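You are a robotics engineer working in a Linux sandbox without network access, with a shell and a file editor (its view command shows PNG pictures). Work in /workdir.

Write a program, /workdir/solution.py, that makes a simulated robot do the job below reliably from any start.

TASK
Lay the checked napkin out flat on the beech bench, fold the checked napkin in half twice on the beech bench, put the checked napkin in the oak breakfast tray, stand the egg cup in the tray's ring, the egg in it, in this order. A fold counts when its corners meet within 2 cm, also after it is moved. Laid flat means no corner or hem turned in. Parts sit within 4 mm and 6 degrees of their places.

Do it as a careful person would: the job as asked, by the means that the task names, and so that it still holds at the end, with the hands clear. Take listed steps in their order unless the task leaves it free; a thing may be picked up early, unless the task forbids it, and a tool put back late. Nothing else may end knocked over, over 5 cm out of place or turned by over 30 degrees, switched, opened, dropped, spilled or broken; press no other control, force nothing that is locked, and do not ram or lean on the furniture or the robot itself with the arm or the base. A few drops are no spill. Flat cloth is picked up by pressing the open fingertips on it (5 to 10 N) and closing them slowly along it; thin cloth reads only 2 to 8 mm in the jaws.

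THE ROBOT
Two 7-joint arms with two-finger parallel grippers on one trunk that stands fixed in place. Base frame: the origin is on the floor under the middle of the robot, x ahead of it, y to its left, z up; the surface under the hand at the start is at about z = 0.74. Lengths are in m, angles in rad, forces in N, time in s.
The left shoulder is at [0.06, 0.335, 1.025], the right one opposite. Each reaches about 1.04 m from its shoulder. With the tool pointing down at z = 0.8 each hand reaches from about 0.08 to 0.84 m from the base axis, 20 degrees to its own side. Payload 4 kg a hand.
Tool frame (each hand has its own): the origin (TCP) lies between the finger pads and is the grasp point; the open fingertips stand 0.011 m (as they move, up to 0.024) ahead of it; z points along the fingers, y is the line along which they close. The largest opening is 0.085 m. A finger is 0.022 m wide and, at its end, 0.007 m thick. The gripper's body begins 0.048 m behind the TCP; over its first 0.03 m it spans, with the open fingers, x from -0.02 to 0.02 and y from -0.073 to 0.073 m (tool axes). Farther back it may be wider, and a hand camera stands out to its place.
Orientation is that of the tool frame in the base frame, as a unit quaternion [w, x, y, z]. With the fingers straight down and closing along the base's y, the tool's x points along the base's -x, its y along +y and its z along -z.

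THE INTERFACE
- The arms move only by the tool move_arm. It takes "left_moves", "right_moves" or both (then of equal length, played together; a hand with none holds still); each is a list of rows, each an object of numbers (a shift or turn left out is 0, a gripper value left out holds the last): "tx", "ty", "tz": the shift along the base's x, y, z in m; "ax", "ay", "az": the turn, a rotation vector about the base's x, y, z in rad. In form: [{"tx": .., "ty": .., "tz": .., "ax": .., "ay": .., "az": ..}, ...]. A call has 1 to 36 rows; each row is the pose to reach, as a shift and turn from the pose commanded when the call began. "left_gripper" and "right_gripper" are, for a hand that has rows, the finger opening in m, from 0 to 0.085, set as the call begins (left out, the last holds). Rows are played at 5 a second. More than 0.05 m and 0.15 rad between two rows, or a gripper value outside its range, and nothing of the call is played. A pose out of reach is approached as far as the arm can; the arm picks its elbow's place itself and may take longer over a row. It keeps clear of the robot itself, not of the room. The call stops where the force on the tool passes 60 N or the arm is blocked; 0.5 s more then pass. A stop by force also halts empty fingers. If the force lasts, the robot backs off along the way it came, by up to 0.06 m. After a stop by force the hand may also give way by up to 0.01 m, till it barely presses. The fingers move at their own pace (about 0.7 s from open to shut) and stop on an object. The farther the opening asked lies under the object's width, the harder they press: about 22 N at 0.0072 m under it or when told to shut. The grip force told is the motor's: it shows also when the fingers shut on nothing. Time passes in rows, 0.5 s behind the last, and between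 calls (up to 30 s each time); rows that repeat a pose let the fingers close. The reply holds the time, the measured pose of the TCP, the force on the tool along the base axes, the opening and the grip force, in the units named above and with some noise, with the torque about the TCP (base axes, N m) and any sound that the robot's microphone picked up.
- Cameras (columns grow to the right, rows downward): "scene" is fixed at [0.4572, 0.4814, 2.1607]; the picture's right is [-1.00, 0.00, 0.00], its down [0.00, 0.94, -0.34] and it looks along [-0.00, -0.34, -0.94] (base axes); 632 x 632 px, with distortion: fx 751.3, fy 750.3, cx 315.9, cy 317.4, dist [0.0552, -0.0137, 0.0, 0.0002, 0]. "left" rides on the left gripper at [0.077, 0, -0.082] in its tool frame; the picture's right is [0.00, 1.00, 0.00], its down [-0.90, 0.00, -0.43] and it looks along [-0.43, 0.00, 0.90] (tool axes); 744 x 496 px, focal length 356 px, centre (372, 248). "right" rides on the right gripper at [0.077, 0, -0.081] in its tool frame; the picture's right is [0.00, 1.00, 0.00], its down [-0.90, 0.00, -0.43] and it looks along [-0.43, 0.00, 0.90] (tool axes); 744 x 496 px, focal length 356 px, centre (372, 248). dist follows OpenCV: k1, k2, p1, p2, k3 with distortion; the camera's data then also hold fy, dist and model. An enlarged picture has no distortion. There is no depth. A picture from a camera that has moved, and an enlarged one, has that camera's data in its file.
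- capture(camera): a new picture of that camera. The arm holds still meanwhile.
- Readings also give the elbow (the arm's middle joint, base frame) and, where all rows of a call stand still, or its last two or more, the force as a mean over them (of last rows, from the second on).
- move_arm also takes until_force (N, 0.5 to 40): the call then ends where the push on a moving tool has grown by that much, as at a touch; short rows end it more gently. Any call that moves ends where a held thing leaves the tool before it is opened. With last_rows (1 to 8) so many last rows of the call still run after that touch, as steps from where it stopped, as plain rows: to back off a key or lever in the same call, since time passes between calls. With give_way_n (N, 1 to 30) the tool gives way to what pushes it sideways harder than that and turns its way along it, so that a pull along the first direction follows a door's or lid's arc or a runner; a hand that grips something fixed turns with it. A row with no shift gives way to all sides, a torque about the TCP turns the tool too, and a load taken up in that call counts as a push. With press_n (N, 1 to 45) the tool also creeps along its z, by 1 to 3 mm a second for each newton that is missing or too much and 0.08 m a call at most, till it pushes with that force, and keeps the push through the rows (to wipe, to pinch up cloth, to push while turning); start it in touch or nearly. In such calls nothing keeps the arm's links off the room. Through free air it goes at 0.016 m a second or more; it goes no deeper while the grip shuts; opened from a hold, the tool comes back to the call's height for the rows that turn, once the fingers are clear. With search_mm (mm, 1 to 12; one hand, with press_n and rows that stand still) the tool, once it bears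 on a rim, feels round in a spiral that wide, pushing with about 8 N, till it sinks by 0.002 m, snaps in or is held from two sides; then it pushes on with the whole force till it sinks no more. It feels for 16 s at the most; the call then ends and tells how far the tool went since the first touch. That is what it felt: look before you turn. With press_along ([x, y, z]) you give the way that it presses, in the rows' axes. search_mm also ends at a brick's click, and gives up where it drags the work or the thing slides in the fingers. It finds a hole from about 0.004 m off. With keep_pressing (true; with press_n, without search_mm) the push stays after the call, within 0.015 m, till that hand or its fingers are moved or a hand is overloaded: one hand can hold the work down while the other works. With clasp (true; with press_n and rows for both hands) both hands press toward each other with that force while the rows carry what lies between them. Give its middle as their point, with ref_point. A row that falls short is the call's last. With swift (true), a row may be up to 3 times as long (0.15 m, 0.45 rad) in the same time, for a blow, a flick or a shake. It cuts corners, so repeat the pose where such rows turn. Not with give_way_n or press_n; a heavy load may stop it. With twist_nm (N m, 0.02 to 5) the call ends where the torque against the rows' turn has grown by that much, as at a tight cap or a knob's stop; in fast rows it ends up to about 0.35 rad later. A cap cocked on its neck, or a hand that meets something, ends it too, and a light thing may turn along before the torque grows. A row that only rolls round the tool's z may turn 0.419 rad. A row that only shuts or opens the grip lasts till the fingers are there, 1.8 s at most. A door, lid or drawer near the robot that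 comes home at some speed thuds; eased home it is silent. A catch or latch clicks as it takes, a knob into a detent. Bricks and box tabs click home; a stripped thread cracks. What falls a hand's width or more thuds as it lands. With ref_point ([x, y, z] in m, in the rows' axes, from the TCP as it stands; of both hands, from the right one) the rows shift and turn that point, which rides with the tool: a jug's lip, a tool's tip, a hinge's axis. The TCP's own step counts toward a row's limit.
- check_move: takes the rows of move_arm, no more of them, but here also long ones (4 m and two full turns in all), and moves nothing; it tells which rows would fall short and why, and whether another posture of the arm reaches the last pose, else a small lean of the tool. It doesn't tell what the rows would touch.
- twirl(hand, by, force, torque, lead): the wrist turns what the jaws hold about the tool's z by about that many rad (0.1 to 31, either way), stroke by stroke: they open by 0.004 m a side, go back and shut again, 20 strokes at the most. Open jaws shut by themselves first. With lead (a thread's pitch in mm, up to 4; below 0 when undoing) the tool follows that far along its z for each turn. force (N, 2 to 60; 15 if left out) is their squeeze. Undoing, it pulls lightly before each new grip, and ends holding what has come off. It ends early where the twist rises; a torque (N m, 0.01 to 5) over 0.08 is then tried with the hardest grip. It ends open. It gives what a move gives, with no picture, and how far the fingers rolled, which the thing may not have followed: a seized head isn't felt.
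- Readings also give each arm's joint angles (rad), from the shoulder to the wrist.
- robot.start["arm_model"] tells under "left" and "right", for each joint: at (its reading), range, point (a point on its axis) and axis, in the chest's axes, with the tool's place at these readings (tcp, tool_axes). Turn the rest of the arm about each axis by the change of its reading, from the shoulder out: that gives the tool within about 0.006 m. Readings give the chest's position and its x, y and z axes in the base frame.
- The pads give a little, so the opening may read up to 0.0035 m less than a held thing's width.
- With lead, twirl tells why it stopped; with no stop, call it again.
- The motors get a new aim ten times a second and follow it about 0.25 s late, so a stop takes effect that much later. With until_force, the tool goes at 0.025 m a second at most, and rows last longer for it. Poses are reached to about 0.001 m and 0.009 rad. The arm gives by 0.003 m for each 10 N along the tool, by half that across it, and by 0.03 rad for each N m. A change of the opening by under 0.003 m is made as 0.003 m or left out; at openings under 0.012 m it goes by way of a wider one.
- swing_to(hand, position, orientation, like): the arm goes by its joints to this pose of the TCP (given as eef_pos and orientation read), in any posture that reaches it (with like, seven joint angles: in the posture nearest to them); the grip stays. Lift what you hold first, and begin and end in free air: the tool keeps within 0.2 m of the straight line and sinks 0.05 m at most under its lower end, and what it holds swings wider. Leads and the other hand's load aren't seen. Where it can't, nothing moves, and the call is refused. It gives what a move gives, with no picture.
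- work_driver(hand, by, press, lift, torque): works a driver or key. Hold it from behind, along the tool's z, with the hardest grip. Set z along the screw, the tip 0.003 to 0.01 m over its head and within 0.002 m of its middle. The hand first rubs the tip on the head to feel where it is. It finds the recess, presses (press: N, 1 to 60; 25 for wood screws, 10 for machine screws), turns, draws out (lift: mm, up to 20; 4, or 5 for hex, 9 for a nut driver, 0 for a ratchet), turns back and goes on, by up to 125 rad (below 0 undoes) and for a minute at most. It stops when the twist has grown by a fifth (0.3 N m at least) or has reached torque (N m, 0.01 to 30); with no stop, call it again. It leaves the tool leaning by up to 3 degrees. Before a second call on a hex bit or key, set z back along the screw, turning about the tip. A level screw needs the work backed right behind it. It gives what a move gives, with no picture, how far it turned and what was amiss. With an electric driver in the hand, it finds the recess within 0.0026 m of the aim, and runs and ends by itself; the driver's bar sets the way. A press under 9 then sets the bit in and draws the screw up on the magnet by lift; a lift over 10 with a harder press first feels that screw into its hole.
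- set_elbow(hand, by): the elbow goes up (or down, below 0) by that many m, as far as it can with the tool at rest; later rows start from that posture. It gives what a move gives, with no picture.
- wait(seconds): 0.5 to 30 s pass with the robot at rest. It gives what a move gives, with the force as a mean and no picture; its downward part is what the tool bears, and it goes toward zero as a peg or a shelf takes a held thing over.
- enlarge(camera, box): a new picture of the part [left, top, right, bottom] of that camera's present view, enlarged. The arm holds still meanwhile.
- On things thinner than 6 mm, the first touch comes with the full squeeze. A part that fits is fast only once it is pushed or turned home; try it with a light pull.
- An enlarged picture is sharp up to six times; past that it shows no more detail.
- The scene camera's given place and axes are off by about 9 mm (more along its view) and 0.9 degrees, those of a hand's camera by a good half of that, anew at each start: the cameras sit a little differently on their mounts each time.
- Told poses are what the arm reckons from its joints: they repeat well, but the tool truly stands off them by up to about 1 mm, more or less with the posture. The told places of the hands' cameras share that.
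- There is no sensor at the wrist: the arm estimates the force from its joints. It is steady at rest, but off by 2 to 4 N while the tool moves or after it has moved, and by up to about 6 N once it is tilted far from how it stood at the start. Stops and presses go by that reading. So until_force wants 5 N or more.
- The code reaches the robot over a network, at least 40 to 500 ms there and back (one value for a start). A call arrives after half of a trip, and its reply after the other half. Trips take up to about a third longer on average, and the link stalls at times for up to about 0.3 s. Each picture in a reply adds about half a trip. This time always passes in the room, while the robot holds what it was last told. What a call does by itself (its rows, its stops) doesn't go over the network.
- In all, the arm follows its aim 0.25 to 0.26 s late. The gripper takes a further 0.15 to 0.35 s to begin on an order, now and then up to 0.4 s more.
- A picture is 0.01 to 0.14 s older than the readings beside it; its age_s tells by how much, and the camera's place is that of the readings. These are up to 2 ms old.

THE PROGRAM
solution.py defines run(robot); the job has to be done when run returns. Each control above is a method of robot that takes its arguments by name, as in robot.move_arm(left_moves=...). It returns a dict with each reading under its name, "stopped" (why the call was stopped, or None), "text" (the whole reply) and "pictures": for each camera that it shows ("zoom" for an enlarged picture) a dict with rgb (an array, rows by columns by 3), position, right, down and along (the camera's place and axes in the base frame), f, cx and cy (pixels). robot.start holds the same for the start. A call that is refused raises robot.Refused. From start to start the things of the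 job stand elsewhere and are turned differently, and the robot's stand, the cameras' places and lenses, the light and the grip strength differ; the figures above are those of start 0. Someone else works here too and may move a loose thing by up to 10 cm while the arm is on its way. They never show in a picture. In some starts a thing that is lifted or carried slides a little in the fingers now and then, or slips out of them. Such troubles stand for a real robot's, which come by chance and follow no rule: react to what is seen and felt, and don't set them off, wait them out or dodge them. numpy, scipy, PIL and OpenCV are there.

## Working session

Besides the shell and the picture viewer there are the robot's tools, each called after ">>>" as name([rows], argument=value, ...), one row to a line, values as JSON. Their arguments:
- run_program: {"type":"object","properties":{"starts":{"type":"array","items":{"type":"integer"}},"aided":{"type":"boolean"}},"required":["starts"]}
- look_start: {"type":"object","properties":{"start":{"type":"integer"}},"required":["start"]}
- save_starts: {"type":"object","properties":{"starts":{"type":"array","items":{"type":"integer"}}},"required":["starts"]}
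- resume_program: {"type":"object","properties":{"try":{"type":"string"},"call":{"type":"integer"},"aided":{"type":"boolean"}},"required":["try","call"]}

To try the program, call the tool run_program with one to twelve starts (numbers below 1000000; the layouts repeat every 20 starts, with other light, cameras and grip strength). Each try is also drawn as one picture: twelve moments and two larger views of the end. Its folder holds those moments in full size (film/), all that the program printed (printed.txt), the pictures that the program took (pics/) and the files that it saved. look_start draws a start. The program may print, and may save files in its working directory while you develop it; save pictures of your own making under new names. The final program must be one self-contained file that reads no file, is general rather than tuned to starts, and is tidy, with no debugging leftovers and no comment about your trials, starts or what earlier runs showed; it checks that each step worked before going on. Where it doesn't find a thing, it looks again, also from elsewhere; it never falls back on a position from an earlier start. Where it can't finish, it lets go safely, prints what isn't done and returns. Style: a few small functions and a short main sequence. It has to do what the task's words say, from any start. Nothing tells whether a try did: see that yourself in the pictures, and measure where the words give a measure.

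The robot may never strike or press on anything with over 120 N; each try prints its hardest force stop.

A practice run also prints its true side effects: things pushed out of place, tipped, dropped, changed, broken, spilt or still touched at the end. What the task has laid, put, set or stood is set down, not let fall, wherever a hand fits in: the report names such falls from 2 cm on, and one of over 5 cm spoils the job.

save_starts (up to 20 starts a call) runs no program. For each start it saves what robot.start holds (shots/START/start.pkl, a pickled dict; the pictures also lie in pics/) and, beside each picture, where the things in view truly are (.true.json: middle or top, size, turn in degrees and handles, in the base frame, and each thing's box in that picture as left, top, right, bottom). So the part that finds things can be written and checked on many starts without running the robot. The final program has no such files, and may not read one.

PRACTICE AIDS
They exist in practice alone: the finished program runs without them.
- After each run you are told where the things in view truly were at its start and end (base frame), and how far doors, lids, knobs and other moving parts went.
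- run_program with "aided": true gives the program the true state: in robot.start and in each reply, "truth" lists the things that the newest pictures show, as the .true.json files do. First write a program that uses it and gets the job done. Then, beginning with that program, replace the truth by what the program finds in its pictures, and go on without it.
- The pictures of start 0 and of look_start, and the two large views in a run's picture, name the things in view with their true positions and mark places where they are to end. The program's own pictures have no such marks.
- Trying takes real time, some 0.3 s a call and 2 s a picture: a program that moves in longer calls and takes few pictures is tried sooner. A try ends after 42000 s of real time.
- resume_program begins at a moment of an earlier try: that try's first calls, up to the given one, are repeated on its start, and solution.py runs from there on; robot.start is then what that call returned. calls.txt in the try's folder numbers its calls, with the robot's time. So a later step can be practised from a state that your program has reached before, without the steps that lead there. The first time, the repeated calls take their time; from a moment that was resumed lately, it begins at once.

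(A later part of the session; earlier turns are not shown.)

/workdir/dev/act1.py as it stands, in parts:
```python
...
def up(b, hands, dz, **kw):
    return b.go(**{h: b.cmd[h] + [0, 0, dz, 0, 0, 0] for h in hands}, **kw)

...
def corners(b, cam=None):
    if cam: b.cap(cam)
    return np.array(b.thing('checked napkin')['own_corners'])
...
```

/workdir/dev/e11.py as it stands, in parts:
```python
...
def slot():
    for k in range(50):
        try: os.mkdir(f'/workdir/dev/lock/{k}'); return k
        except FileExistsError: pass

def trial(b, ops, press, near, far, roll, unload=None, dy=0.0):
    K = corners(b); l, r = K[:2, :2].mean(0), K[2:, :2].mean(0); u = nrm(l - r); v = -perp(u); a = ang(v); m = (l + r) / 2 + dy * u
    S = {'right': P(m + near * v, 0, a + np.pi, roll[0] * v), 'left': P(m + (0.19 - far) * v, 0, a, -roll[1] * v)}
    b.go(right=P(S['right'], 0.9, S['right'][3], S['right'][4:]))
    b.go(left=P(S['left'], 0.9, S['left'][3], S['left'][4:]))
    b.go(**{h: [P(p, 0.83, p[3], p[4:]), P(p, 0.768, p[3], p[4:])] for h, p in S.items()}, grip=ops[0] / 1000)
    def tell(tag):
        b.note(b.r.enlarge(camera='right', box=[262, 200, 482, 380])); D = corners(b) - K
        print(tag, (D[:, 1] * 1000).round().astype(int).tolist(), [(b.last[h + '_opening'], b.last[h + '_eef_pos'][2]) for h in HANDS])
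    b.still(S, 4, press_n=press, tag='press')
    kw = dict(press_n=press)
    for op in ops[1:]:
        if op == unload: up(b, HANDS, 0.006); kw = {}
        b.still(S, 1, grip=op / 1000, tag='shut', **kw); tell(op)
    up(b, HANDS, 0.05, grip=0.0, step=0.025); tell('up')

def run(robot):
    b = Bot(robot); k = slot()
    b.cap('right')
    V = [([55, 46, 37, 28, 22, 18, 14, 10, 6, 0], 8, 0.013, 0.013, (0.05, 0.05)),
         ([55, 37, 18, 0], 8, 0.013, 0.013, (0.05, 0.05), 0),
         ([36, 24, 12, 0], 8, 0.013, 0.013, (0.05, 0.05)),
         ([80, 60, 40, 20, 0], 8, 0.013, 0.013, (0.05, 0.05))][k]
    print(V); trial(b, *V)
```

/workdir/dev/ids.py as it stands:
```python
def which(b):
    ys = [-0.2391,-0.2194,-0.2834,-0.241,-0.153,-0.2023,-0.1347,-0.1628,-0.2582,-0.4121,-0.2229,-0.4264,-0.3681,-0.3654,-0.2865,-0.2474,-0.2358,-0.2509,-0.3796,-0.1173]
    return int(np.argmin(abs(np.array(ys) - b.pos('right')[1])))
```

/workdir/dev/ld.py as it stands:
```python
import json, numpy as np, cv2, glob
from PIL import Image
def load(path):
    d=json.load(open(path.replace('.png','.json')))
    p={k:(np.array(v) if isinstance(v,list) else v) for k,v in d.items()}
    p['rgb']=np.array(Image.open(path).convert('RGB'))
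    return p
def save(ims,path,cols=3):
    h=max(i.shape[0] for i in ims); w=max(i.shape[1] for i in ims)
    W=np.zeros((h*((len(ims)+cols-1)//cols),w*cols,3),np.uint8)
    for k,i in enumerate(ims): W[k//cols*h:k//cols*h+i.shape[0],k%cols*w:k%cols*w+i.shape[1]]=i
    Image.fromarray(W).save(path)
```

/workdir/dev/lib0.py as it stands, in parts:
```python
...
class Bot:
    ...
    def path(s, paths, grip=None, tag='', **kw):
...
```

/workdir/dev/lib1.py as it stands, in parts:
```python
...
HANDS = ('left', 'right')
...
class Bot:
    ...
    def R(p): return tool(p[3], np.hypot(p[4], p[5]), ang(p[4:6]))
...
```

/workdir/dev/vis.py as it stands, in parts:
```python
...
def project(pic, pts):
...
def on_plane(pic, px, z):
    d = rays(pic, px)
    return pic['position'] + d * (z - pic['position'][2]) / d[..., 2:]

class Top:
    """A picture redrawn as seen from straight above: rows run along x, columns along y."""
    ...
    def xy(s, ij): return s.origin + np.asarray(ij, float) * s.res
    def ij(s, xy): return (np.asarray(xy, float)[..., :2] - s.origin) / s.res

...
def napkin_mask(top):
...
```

View /tmp/a.png

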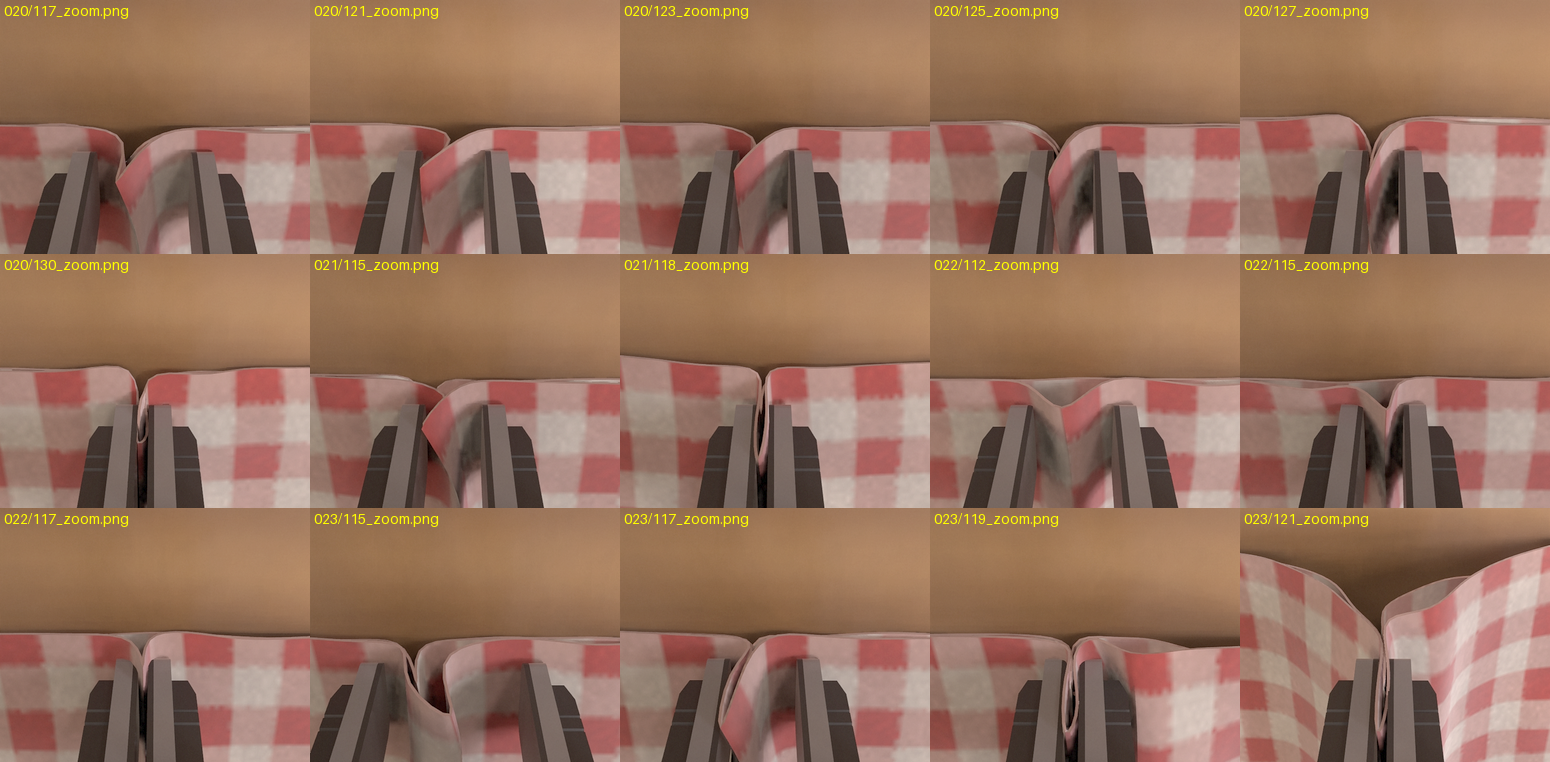

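```bash
cd /workdir; rm -rf dev/lock; mkdir dev/lock; python3 - <<'EOF'
s=open('dev/e11.py').read()
s=s.replace("    up(b, HANDS, 0.05, grip=0.0, step=0.025); tell('up')\n","""    up(b, HANDS, 0.05, step=0.025); tell('up')
    up(b, HANDS, 0.15, step=0.035, hold=5); tell('hang'); K = corners(b); print(((K - K.mean(0)) * 1000).round().astype(int).tolist(), K.mean(0), [b.last[h + '_grip_force'] for h in HANDS])
""")
a=s.index("    V = [("); c=s.index("    print(V)")
s=s[:a]+"""    V = [([80, 55, 30, 15, 6], 8, 0.013, 0.013, (0.05, 0.05), None, -0.002),
         ([80, 55, 30, 15, 3.5], 8, 0.013, 0.013, (0.05, 0.05), None, -0.002),
         ([84, 55, 30, 15, 0], 8, 0.013, 0.013, (0.05, 0.05), 0, -0.001)][k]
"""+s[c:]
open('dev/e11.py','w').write(s)
EOF
cat dev/vis.py dev/lib1.py dev/ids.py dev/act1.py dev/e11.py > solution.py; python3 -c "import solution"
```

```text
(no output)
```

>>> resume_program(try="016_start14", call=78, aided=true)

```text
start 14: the program ran to its end; ended at 190 s after 17 calls; force stops 0; side effects: napkin is still touched; picture: runs/024_start14/film.png
truly, at the start (base frame, m): checked napkin middle [0.579, -0.349, 0.758], its own corners [[0.608, -0.276, 0.745], [0.68, -0.346, 0.743], [0.608, -0.473, 0.741], [0.411, -0.302, 0.741]], 30% lying open; beech bench top [0.585, 0.19, 0.74], turned -90.0 degrees; oak breakfast tray top [0.443, 0.37, 0.746], turned -90.0 degrees; egg cup middle [0.299, -0.333, 0.771], turned -8.0 degrees; boiled egg middle [0.312, -0.244, 0.777], turned -8.0 degrees; oak breakfast tray middle [0.405, 0.37, 0.751], turned -90.0 degrees; egg board middle [0.305, -0.288, 0.752], turned -8.0 degrees
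truly, at the end (base frame, m): checked napkin middle [0.494, 0.028, 0.785], its own corners [[0.402, 0.104, 0.741], [0.424, 0.136, 0.741], [0.461, -0.064, 0.741], [0.46, -0.064, 0.741]], 20% lying open; beech bench top [0.585, 0.19, 0.74], turned -90.0 degrees; oak breakfast tray top [0.443, 0.37, 0.746], turned -90.0 degrees; egg cup middle [0.299, -0.333, 0.771], turned -8.0 degrees; boiled egg middle [0.312, -0.244, 0.777], turned -8.0 degrees; egg board middle [0.305, -0.288, 0.752], turned -8.0 degrees; oak breakfast tray middle [0.405, 0.37, 0.751], turned -90.0 degrees
([80, 55, 30, 15, 6], 8, 0.013, 0.013, (0.05, 0.05), None, -0.002)
55 [-13, -11, 14, 16] [(0.056, 0.7611), (0.0549, 0.7623)]
30 [-25, -19, 24, 26] [(0.0287, 0.7651), (0.0308, 0.7655)]
15 [-35, -19, 27, 30] [(0.015, 0.7655), (0.0136, 0.7667)]
6 [-37, -19, 27, 30] [(0.0053, 0.7654), (0.0063, 0.7666)]
up [-40, -19, 41, 44] [(0.0046, 0.8096), (0.0053, 0.8119)]
hang [-107, -82, 93, 97] [(0.0046, 0.9089), (0.0053, 0.9106)]
[[-35, 76, 0], [-13, 108, 0], [24, -92, 0], [23, -92, 0]] [0.43675 0.028   0.741  ] [0.9, 0.1]
```

>>> resume_program(try="016_start14", call=78, aided=true)

```text
start 14: the program ran to its end; ended at 193 s after 17 calls; force stops 0; side effects: napkin is still touched; picture: runs/025_start14/film.png
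truly, at the start (base frame, m): checked napkin middle [0.579, -0.349, 0.758], its own corners [[0.608, -0.276, 0.745], [0.68, -0.346, 0.743], [0.608, -0.473, 0.741], [0.411, -0.302, 0.741]], 30% lying open; beech bench top [0.585, 0.19, 0.74], turned -90.0 degrees; oak breakfast tray top [0.443, 0.37, 0.746], turned -90.0 degrees; egg cup middle [0.299, -0.333, 0.771], turned -8.0 degrees; boiled egg middle [0.312, -0.244, 0.777], turned -8.0 degrees; oak breakfast tray middle [0.405, 0.37, 0.751], turned -90.0 degrees; egg board middle [0.305, -0.288, 0.752], turned -8.0 degrees
truly, at the end (base frame, m): checked napkin middle [0.448, 0.024, 0.865], its own corners [[0.36, 0.026, 0.784], [0.384, 0.033, 0.752], [0.357, 0.018, 0.781], [0.353, 0.01, 0.782]], 5% lying open; beech bench top [0.585, 0.19, 0.74], turned -90.0 degrees; oak breakfast tray top [0.443, 0.37, 0.746], turned -90.0 degrees; egg cup middle [0.299, -0.333, 0.771], turned -8.0 degrees; boiled egg middle [0.312, -0.244, 0.777], turned -8.0 degrees; egg board middle [0.305, -0.288, 0.752], turned -8.0 degrees; oak breakfast tray middle [0.405, 0.37, 0.751], turned -90.0 degrees
([80, 55, 30, 15, 3.5], 8, 0.013, 0.013, (0.05, 0.05), None, -0.002)
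55 [-9, -9, 9, 11] [(0.0549, 0.7613), (0.0563, 0.7618)]
30 [-21, -21, 21, 23] [(0.029, 0.7648), (0.0311, 0.7656)]
15 [-27, -22, 29, 31] [(0.015, 0.7654), (0.0143, 0.7665)]
3.5 [-34, -21, 31, 35] [(0.0035, 0.7654), (0.0038, 0.7664)]
up [-50, -37, 46, 50] [(0.0032, 0.8089), (0.0035, 0.8119)]
hang [-184, -184, 171, 167] [(0.0032, 0.959), (0.0035, 0.9613)]
[[-4, 7, 9], [20, 14, -23], [-7, -6, 6], [-10, -14, 7]] [0.36375 0.02025 0.77475] [3.0, 1.5]
```

>>> resume_program(try="016_start14", call=78, aided=true)

```text
start 14: the program ran to its end; ended at 197 s after 18 calls; force stops 0; side effects: napkin is still touched; picture: runs/026_start14/film.png
truly, at the start (base frame, m): checked napkin middle [0.579, -0.349, 0.758], its own corners [[0.608, -0.276, 0.745], [0.68, -0.346, 0.743], [0.608, -0.473, 0.741], [0.411, -0.302, 0.741]], 30% lying open; beech bench top [0.585, 0.19, 0.74], turned -90.0 degrees; oak breakfast tray top [0.443, 0.37, 0.746], turned -90.0 degrees; egg cup middle [0.299, -0.333, 0.771], turned -8.0 degrees; boiled egg middle [0.312, -0.244, 0.777], turned -8.0 degrees; oak breakfast tray middle [0.405, 0.37, 0.751], turned -90.0 degrees; egg board middle [0.305, -0.288, 0.752], turned -8.0 degrees
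truly, at the end (base frame, m): checked napkin middle [0.446, 0.028, 0.874], its own corners [[0.357, 0.043, 0.796], [0.373, 0.034, 0.781], [0.357, 0.028, 0.786], [0.353, 0.019, 0.787]], 6% lying open; beech bench top [0.585, 0.19, 0.74], turned -90.0 degrees; oak breakfast tray top [0.443, 0.37, 0.746], turned -90.0 degrees; egg cup middle [0.299, -0.333, 0.771], turned -8.0 degrees; boiled egg middle [0.312, -0.244, 0.777], turned -8.0 degrees; egg board middle [0.305, -0.288, 0.752], turned -8.0 degrees; oak breakfast tray middle [0.405, 0.37, 0.751], turned -90.0 degrees
([84, 55, 30, 15, 0], 8, 0.013, 0.013, (0.05, 0.05), 0, -0.001)
55 [-11, -11, 14, 16] [(0.0567, 0.7609), (0.0563, 0.7618)]
30 [-23, -21, 24, 26] [(0.029, 0.7651), (0.0311, 0.7657)]
15 [-35, -27, 32, 34] [(0.0143, 0.7654), (0.0157, 0.7664)]
0 [-34, -27, 31, 34] [(0.0024, 0.7658), (0.0035, 0.7677)]
up [-49, -42, 51, 53] [(0.0024, 0.8154), (0.0035, 0.8177)]
hang [-165, -182, 182, 175] [(0.0024, 0.9652), (0.0035, 0.9677)]
[[-3, 16, 9], [12, 6, -7], [-3, -5, -2], [-7, -16, -1]] [0.35975 0.03025 0.78775] [27.8, 2.9]
```

```bash
cd /workdir; ls runs/006_start1/pics | grep png | tr '\n' ' '; for s in 0 1 2 3 9 14 17 19; do grep -E "kite|triangle" runs/006_start$s/printed.txt | cut -c1-120; done; cat > dev/tops.py <<'EOF'
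import sys; sys.path.insert(0,'/workdir/dev')
from vis import *; from ld import *
out,cols,half,res=sys.argv[1],int(sys.argv[2]),float(sys.argv[3]),float(sys.argv[4])
ims=[]
for f in sys.argv[5:]:
    p=load(f); c=on_plane(p,[p['cx'],p['cy']],0.74)
    t=Top(p,c,0.5,res=0.002); m=napkin_mask(t)
    if m is not None: ij=np.argwhere(m); c=t.xy((ij.min(0)+ij.max(0))/2)
    t=Top(p,c,half,res=res); im=np.ascontiguousarray((t.rgb*t.seen[...,None])[::-1,::-1])
    cv2.putText(im,f.split('/')[-3]+'/'+f.split('/')[-1][:-4],(3,12),0,0.42,(255,255,0),1); ims.append(im)
save(ims,out,cols)
EOF
fs=""; for s in 0 1 2 3 9 14 17 19; do a=($(ls runs/006_start$s/pics/*left.png | grep -v 000_)); fs="$fs ${a[0]} ${a[1]}"; done; python3 dev/tops.py /tmp/a.png 4 0.27 0.0015 $fs
```

```text
000_left.png 000_right.png 000_scene.png 010_right.png 016_left.png 032_left.png 041_scene.png 048_right.png kite [[605, -159, 741], [540, 35, 748], [588, -183, 776], [626, -441, 821]] 0.39 0.821
triangle [[422, -123, 755], [640, 171, 743], [492, -46, 741], [705, -324, 770]] 0.58 0.773
kite [[572, -124, 744], [483, 18, 741], [599, -156, 741], [616, -426, 804]] 0.46 0.815
triangle [[419, -20, 751], [644, 274, 741], [523, 76, 741], [691, -218, 754]] 0.6 0.77
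kite [[458, -179, 741], [415, -9, 741], [539, -189, 741], [525, -433, 819]] 0.37 0.819
triangle [[389, -226, 748], [460, -47, 741], [418, -208, 745], [602, -261, 771]] 0.27 0.787
kite [[588, -135, 747], [529, 46, 741], [589, -159, 762], [619, -433, 809]] 0.48 0.817
triangle [[422, -94, 744], [633, 214, 741], [516, 17, 741], [699, -276, 757]] 0.6 0.773
kite [[602, -192, 741], [391, -84, 742], [563, -189, 741], [576, -499, 805]] 0.39 0.81
triangle [[359, -196, 743], [545, 123, 742], [496, -51, 741], [663, -371, 755]] 0.66 0.767
kite [[525, -128, 742], [425, 44, 748], [468, -181, 741], [529, -432, 821]] 0.47 0.821
triangle [[334, -56, 751], [567, 219, 743], [392, -4, 741], [604, -275, 770]] 0.55 0.772
kite [[642, -129, 741], [522, -37, 741], [615, -240, 740], [624, -430, 816]] 0.35 0.825
triangle [[572, 78, 741], [623, 100, 741], [454, -162, 745], [699, -238, 766]] 0.55 0.775
kite [[619, -142, 741], [583, 45, 747], [561, -128, 742], [626, -438, 814]] 0.31 0.817
triangle [[433, 50, 743], [684, 320, 741], [469, 90, 741], [701, -168, 761]] 0.51 0.773
```

View /tmp/a.png

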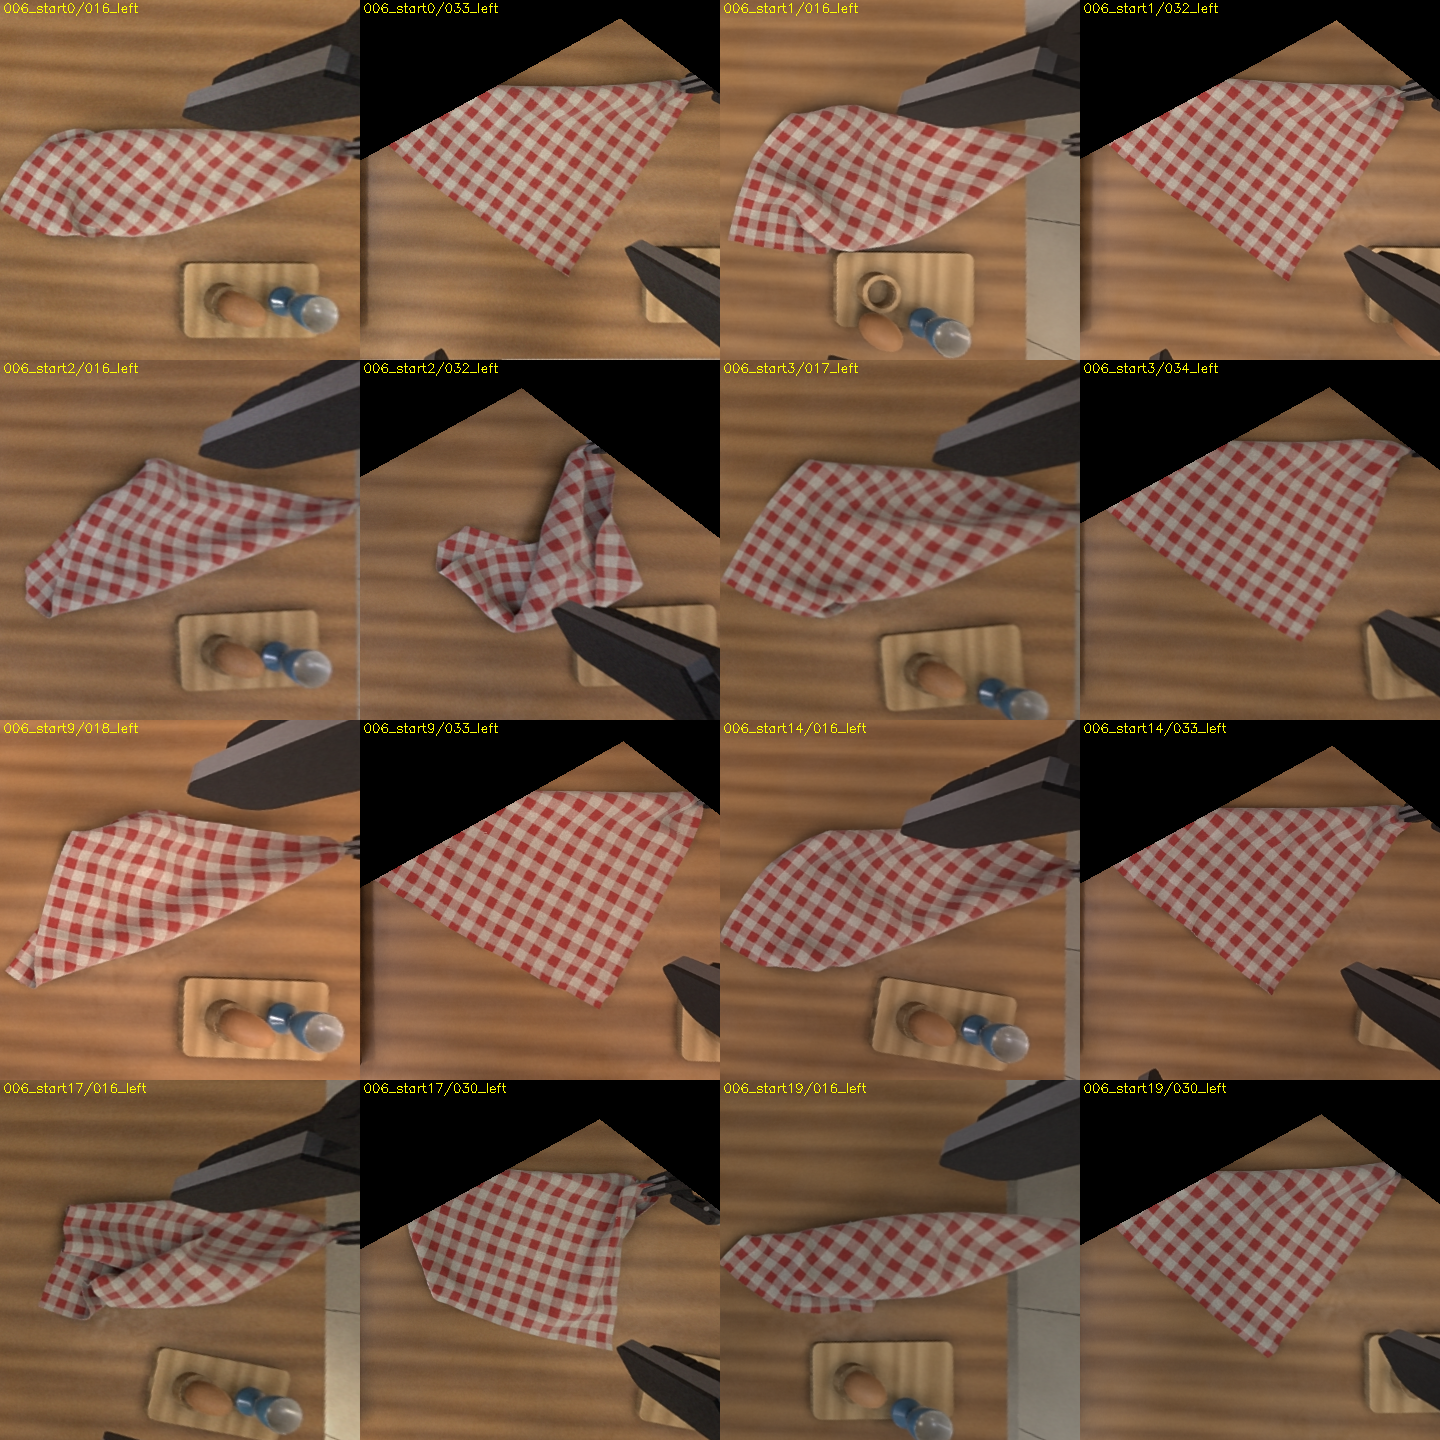

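```bash
cd /workdir; fs=""; for s in 0 1 2 3 9 14 17 19; do grep -E "^flat" runs/006_start$s/printed.txt | cut -c1-120; a=($(ls runs/006_start$s/pics/*right.png | grep -v 000_)); for f in "${a[@]:1:3}"; do python3 - $f <<'EOF' && { fs="$fs $f"; break; }
import json,sys
d=json.load(open(sys.argv[1].replace('.png','.json'))); sys.exit(0 if d['position'][2]>1.2 else 1)
EOF
done; done; python3 dev/tops.py /tmp/a.png 4 0.225 0.00118 $fs
```

```text
flat [[339, 167, 753], [693, 161, 744], [676, -186, 741], [310, -185, 746]] 0.95 0.756
flat [[332, 259, 753], [685, 245, 742], [576, -47, 741], [325, -96, 746]] 0.81 0.773
flat [[432, 121, 743], [684, 203, 762], [615, -54, 741], [329, -85, 741]] 0.77 0.768
flat [[330, 217, 744], [694, 198, 742], [634, -162, 741], [318, -142, 746]] 0.88 0.774
flat [[326, 105, 741], [694, 102, 743], [606, -214, 741], [320, -243, 741]] 0.87 0.764
flat [[338, 213, 742], [694, 214, 744], [678, -161, 741], [315, -133, 745]] 0.96 0.754
flat [[565, -134, 741], [643, 58, 751], [494, -48, 741], [331, -93, 753]] 0.38 0.787
flat [[332, 309, 741], [693, 289, 741], [606, -32, 742], [324, -55, 746]] 0.86 0.768
```

View /tmp/a.png

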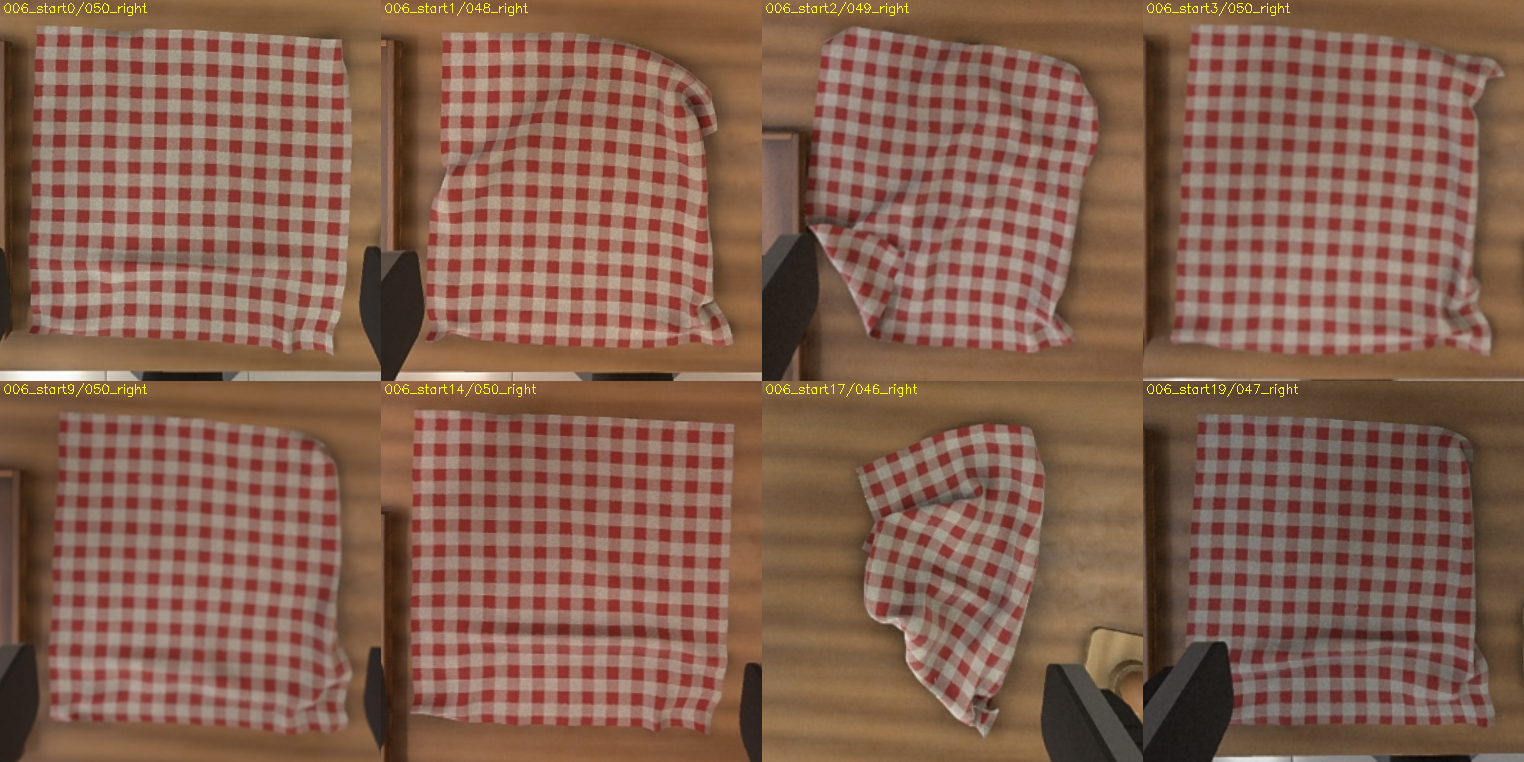

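```bash
cd /workdir; python3 - <<'EOF'
import sys; sys.path.insert(0,'dev')
from ld import *; from vis import *
import pickle
from scipy.spatial.transform import Rotation as Rot
ims=[]
for s,h in [(0,'left'),(0,'right'),(2,'left'),(9,'right'),(17,'left'),(19,'right')]:
    st=pickle.load(open(f'shots/{s}/start.pkl','rb')); p=st['pictures'][h]
    w,x,y,z=st[h+'_orientation']; R=Rot.from_quat([x,y,z,w]); t=np.array(st[h+'_eef_pos'])
    print(s,h,R.inv().apply(p['position']-t).round(4),R.inv().apply(p['along']).round(4),p['f'],p['cx'],p['cy'],[k for k in p], st[h+'_opening'])
    pts=t+R.apply([[0.011,-0.0425,0.011],[-0.011,-0.0425,0.011],[0.011,0.0425,0.011],[-0.011,0.0425,0.011]])
    px=project(p,pts)
    for u0 in (160,460):
        im=cv2.resize(p['rgb'][290:440,u0:u0+125],None,fx=3,fy=3,interpolation=cv2.INTER_CUBIC); im=(255*(im/255)**0.7).astype(np.uint8)
        for q in px: cv2.circle(im,(int((q[0]-u0)*3),int((q[1]-290)*3)),3,(0,255,0),1)
        ims.append(im)
save(ims,'/tmp/a.png',4)
EOF
```

```text
0 left [ 0.0762 -0.0004 -0.0811] [-4.301e-01  1.000e-04  9.028e-01] 355.8 372.0 248.0 ['position', 'right', 'down', 'along', 'f', 'cx', 'cy', 'age_s', 'rgb'] 0.085
0 right [ 0.0777 -0.0005 -0.0817] [-4.317e-01  4.000e-04  9.021e-01] 355.8 372.0 248.0 ['position', 'right', 'down', 'along', 'f', 'cx', 'cy', 'age_s', 'rgb'] 0.085
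2 left [ 0.0772 -0.0008 -0.081 ] [-0.4315  0.0017  0.9021] 355.8 372.0 248.0 ['position', 'right', 'down', 'along', 'f', 'cx', 'cy', 'age_s', 'rgb'] 0.0853
9 right [ 0.0777  0.0003 -0.0821] [-4.296e-01 -7.000e-04  9.031e-01] 355.8 372.0 248.0 ['position', 'right', 'down', 'along', 'f', 'cx', 'cy', 'age_s', 'rgb'] 0.0853
17 left [ 0.0776 -0.0004 -0.0811] [-0.4313  0.0013  0.9023] 355.8 372.0 248.0 ['position', 'right', 'down', 'along', 'f', 'cx', 'cy', 'age_s', 'rgb'] 0.0852
19 right [ 0.076   0.0003 -0.0818] [-4.295e-01  6.000e-04  9.031e-01] 355.8 372.0 248.0 ['position', 'right', 'down', 'along', 'f', 'cx', 'cy', 'age_s', 'rgb'] 0.0851
```

View /tmp/a.png

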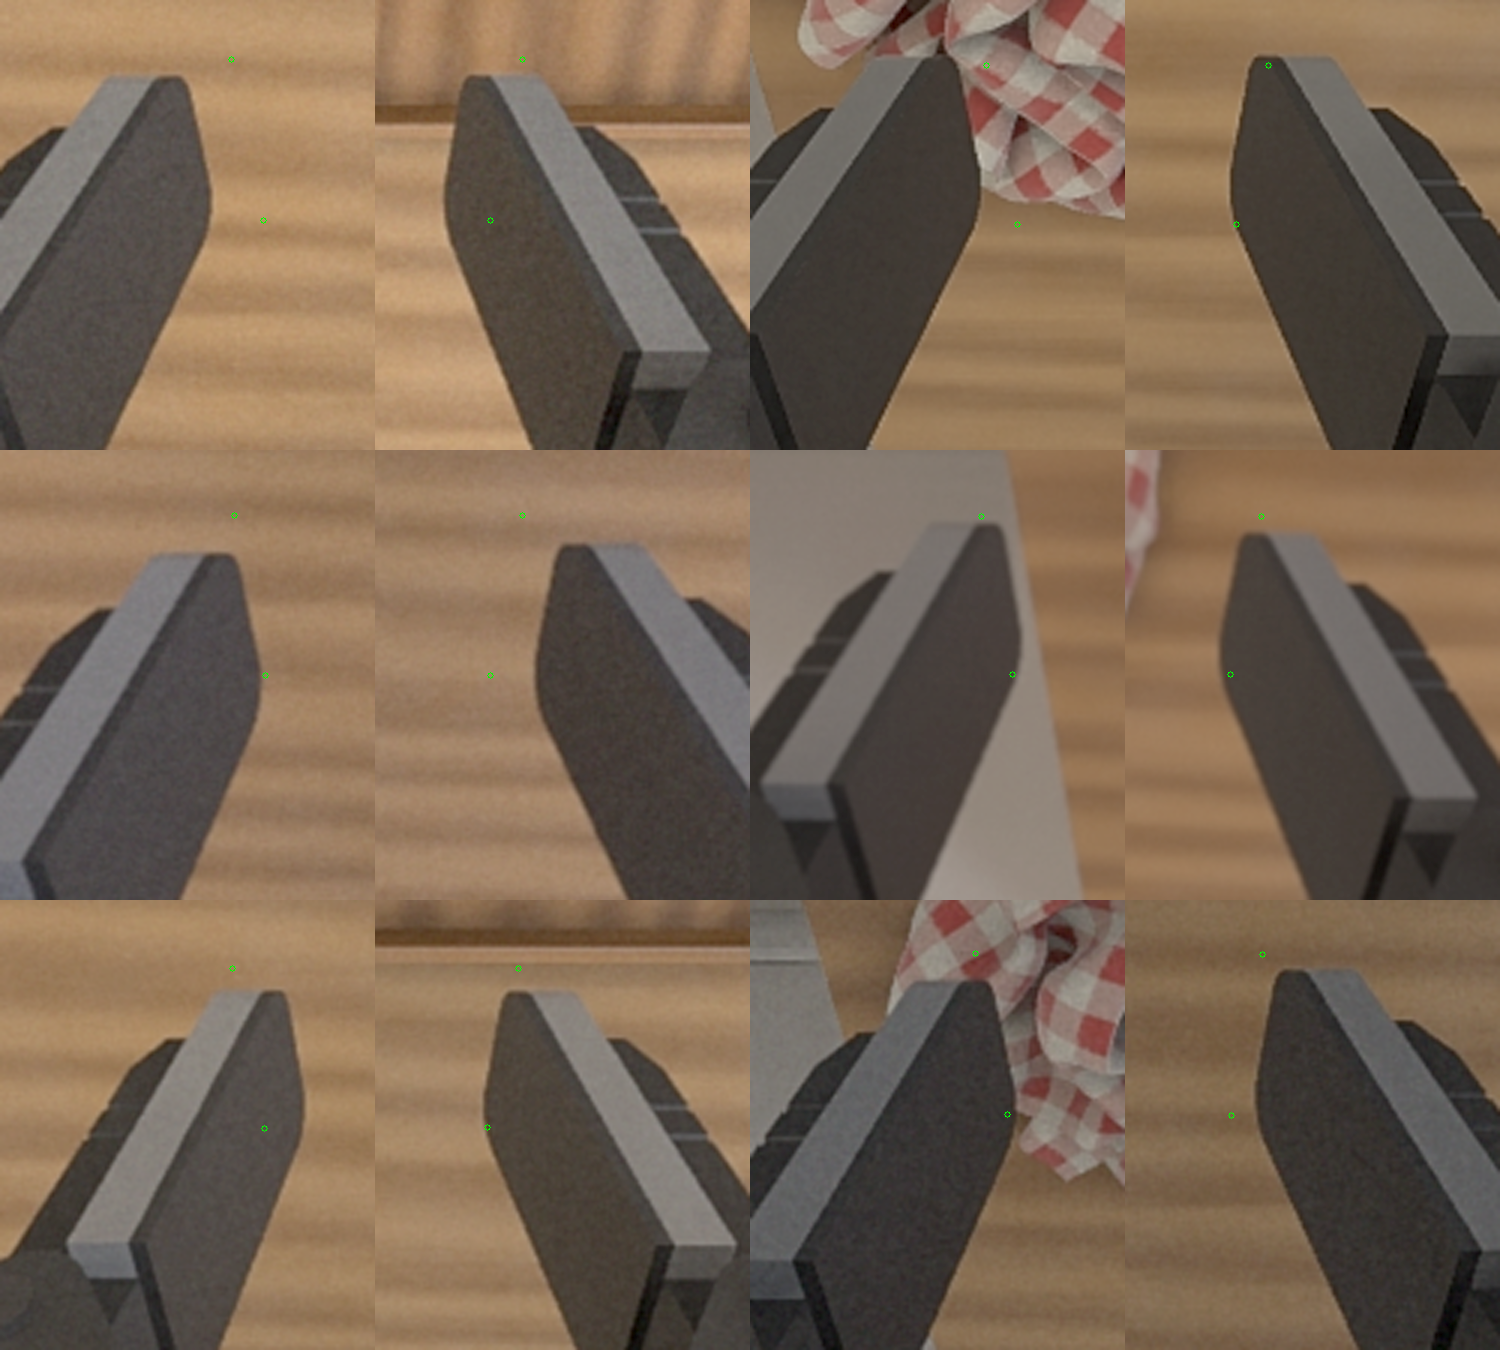

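```bash
cd /workdir; cat > dev/cal.py <<'EOF'
import sys; sys.path.insert(0,'dev')
from ld import *; from vis import *
import pickle
from scipy.optimize import minimize
from scipy.spatial.transform import Rotation as Rot
M=dict(w=0.011,tip=0.011,t=0.0016,g=0.0425)
def pad_edges(M):
    w,tip,t,g=M['w'],M['tip'],M['t'],M['g']; f=np.linspace(0,1,14)[:,None]; pts=[]; out=[]
    for s in (1,-1):
        for a,b,n in (((w,g+t,tip-0.033),(w,g+t,tip-0.003),(0,1,0)),((-w,g,tip-0.03),(-w,g,tip-0.004),(-1,0,0)),((-0.007,g,tip),(0.007,g,tip),(0,0,1))):
            pts.append((np.array(a)+f*(np.array(b)-a))*[1,s,1]); out.append(np.tile(np.array(n)*[1,s,1],(len(f),1)))
    return np.vstack(pts),np.vstack(out)
def moved(pic,c):
    R=Rot.from_rotvec(np.array([pic['right'],pic['down'],pic['along']]).T@c[3:])
    A=np.array([pic['right'],pic['down'],pic['along']])
    return dict(pic,position=pic['position']+c[:3]@A,right=R.apply(A[0]),down=R.apply(A[1]),along=R.apply(A[2]))
def fit(pic,pos,R,M,full=False):
    pts,out=pad_edges(M); pts=pos+R.apply(pts); px=project(pic,pts)
    tang=np.gradient(px.reshape(6,-1,2),axis=1).reshape(-1,2); n=tang[:,::-1]*[1,-1]; n/=np.linalg.norm(n,axis=1,keepdims=True)
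    n*=np.sign(np.sum(n*(project(pic,pts+1e-3*R.apply(out))-px),1))[:,None]
    light=np.log(pic['rgb'].astype(np.float32).mean(-1)+4)
    def score(im,q,d):
        at=lambda p: ndimage.map_coordinates(im,[p[...,1]-0.5,p[...,0]-0.5],order=1,mode='nearest')
        return np.tanh(2*(at(q+d*n)-at(q-d*n))).mean(-1)
    im=cv2.GaussianBlur(light,(0,0),2); g=np.mgrid[-36:37:2,-36:37:2].reshape(2,-1).T
    sh=g[np.argmax(score(im,px+g[:,None],3))]
    x=np.r_[-sh*0.1/pic['f']*1000,0,0,0,0]
    k=np.array([1e-3]*3+[0.003*full,0.003*full,0.003])
    for blur,d in ((2,2.5),(0.8,1.0)):
        im=cv2.GaussianBlur(light,(0,0),blur)
        r=minimize(lambda x:-score(im,project(moved(pic,x*k),pts),d)+2e-4*np.sum(x[3:]**2),x,method='Nelder-Mead',options=dict(initial_simplex=x+np.vstack([np.zeros(6),np.eye(6)*blur*0.7]),xatol=0.02,fatol=1e-5,maxfev=1500)); x=r.x
    return x*k,-r.fun
def start(s,h):
    st=pickle.load(open(f'shots/{s}/start.pkl','rb')); p=st['pictures'][h]
    w,x,y,z=st[h+'_orientation']; return p,np.array(st[h+'_eef_pos']),Rot.from_quat([x,y,z,w])
if __name__=='__main__':
    D=[start(s,h) for s in range(20) for h in ('left','right')]
    for full in (False,True):
      for w,t in ((0.011,0.0016),(0.011,0.0012),(0.0105,0.0014),(0.0115,0.0014)):
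        m=dict(M,w=w,t=t); o=[fit(*d,m,full) for d in D]; c=np.array([a for a,_ in o])*1000; sc=np.array([b for _,b in o])
        print(full,w,t,'mean',c.mean(0).round(1),'sd',c.std(0).round(1),'score',sc.mean().round(3),sc.min().round(2))
EOF
time python3 dev/cal.py; cat shots/0/pics/000_left.true.json | head -c 1500
```

```text
False 0.011 0.0016 mean [ 0.6 -0.5  1.4  0.   0.  -1.3] sd [2.8 2.9 5.9 0.  0.  6. ] score 0.789 0.41
False 0.011 0.0012 mean [ 0.7 -0.2  2.   0.   0.  -0.5] sd [2.8 3.  6.  0.  0.  5.7] score 0.799 0.4
False 0.0105 0.0014 mean [ 0.7 -0.2  2.   0.   0.  -0.2] sd [2.9 3.  6.1 0.  0.  5.6] score 0.769 0.47
False 0.0115 0.0014 mean [ 0.5 -0.6  0.6  0.   0.  -1.7] sd [2.9 3.  4.6 0.  0.  7.1] score 0.673 0.39
True 0.011 0.0016 mean [ 0.4 -0.4  0.9  1.8  0.6 -2. ] sd [2.8 2.9 5.1 3.4 5.1 7.9] score 0.773 0.4
True 0.011 0.0012 mean [ 0.6  0.2  1.7  3.5  0.6 -0.6] sd [2.7 2.9 6.2 3.  4.2 5.2] score 0.81 0.41
True 0.0105 0.0014 mean [ 0.7  0.2  1.8  4.3  0.2 -0.4] sd [2.8 3.  6.  3.9 4.7 5.4] score 0.775 0.47
True 0.0115 0.0014 mean [ 0.5 -0.7  0.4 -1.4  0.7 -1.3] sd [2.8 2.8 4.8 4.3 5.1 7.4] score 0.684 0.4
{"time_s": 0.0, "things": [{"name": "checked napkin", "centre": [0.657, -0.38, 0.758], "corners": [[0.513, -0.317, 0.751], [0.672, -0.482, 0.754], [0.772, -0.373, 0.753], [0.566, -0.247, 0.741]], "top_z": 0.796, "own_corners": [[0.707, -0.352, 0.74], [0.75, -0.432, 0.742], [0.629, -0.442, 0.74], [0.566, -0.247, 0.741]], "lies_open": 0.27, "box": [0, 223, 65, 392]}, {"name": "beech bench", "top": [0.685, 0.14, 0.74], "size": [1.33, 0.79], "yaw": -90.0}, {"name": "oak breakfast tray", "top": [0.543, 0.32, 0.746], "size": [0.24, 0.244], "yaw": -90.0}, {"name": "egg cup", "centre": [0.405, -0.385, 0.771], "size": [0.05, 0.05, 0.042], "yaw": 0.0, "tilt":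 0, "foot_top_z": [0.75, 0.792]}, {"name": "boiled egg", "centre": [0.405, -0.295, 0.777], "size": [0.043, 0.042, 0.055], "yaw": 0.0, "tilt": 0, "foot_top_z": [0.75, 0.805]}, {"name": "egg board", "centre": [0.405, -0.34, 0.752], "size": [0.11, 0.2, 0.024], "yaw": 0.0, "tilt": 0, "foot_top_z": [0.74, 0.764], "box": [0, 85, 31, 171]}, {"name": "oak breakfast tray", "centre": [0.505, 0.32, 0.751], "size": [0.26, 0.34, 0.022], "yaw": -90.0, "tilt": 0, "foot_top_z": [0.74, 0.762], "box": [415, 39, 721, 336]}]}
real	0m36.112s
user	0m34.448s
sys	0m1.374s
```

```bash
cd /workdir; python3 - <<'EOF'
s=open('dev/cal.py').read()
a=s.index("def fit("); b=s.index("def start(")
s=s[:a]+'''from scipy.optimize import least_squares
def sample(im,p): return ndimage.map_coordinates(im,[p[...,1]-0.5,p[...,0]-0.5],order=1,mode='nearest')
def fit(pic,pos,R,M,sd=0.005):
    pts,out=pad_edges(M); pts=pos+R.apply(pts); px=project(pic,pts)
    tang=np.gradient(px.reshape(6,-1,2),axis=1).reshape(-1,2); n=tang[:,::-1]*[1,-1]; n/=np.linalg.norm(n,axis=1,keepdims=True)
    n*=np.sign(np.sum(n*(project(pic,pts+1e-3*R.apply(out))-px),1))[:,None]
    light=np.log(pic['rgb'].astype(np.float32).mean(-1)+4)
    g=np.mgrid[-12:12.1:0.75,-12:12.1:0.75,-22:23:2].reshape(3,-1).T/1000
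    q=project(pic,pts[::2]-(g@np.array([pic['right'],pic['down'],pic['along']]))[:,None]); im=cv2.GaussianBlur(light,(0,0),1.5)
    sc=np.tanh(3*(sample(im,q+2.5*n[::2])-sample(im,q-2.5*n[::2]))).mean(1)
    c=np.r_[g[np.argmax(sc)],0,0,0]; im=cv2.GaussianBlur(np.exp(light),(0,0),0.7)
    for reach in (4,2.5):
        d=np.arange(-reach,reach+0.01,0.1); q=project(moved(pic,c),pts)[:,None]+d[:,None]*n[:,None]
        rise=sample(im,q+n[:,None])-sample(im,q-n[:,None]); e=q[np.arange(len(q)),np.argmax(rise,1)]
        res=lambda c: np.sum((project(moved(pic,c),pts)-e)*n,1)
        c=least_squares(lambda c:np.r_[res(c),c[3:]/sd],c,loss='soft_l1',f_scale=0.5,x_scale=1e-3).x
    return c,sc.max(),res(c)
'''+s[b:s.index("    for full in")]+'''    for w,t,sd in ((0.011,0.0012,0.005),(0.011,0.0009,0.005),(0.0107,0.0012,0.005),(0.011,0.0012,0.002)):
        m=dict(M,w=w,t=t); o=[fit(*d,m,sd) for d in D]; c=np.array([a[0] for a in o])*1000; sc=np.array([a[1] for a in o]); r=np.array([a[2] for a in o])
        print(w,t,sd,'mean',c.mean(0).round(1),'sd',c.std(0).round(1),'score',sc.mean().round(3),np.sort(sc)[:4].round(2),'res',np.median(r.reshape(40,6,14),axis=(0,2)).round(2),np.median(abs(r)).round(2))
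'''
open('dev/cal.py','w').write(s)
EOF
time python3 dev/cal.py
```

```text
0.011 0.0012 0.005 mean [ 0.7  0.2  1.5  1.8  0.3 -0.4] sd [2.7 2.6 6.5 2.2 4.  5.1] score 0.962 [0.93 0.93 0.94 0.94] res [-0.17 -0.22  0.01 -0.14 -0.19  0.01] 0.2
0.011 0.0009 0.005 mean [ 0.7  0.5  1.6  2.1  0.1 -0.2] sd [2.8 2.6 6.5 1.5 3.1 4.7] score 0.959 [0.93 0.93 0.94 0.94] res [-0.42 -0.69  0.   -0.42 -0.68 -0.  ] 0.42
0.0107 0.0012 0.005 mean [ 0.7  0.4  1.5  2.3  0.  -0.2] sd [2.8 2.6 6.5 1.4 2.7 4.5] score 0.958 [0.92 0.92 0.93 0.94] res [-0.48 -0.9   0.   -0.48 -0.86 -0.02] 0.49
0.011 0.0012 0.002 mean [ 0.7  0.1  1.5  0.2  0.2 -0.3] sd [2.8 2.7 6.5 0.3 2.4 4.4] score 0.962 [0.93 0.93 0.94 0.94] res [-0.16 -0.22  0.03 -0.13 -0.16 -0.02] 0.21
real	0m41.407s
user	0m37.897s
sys	0m3.515s
```

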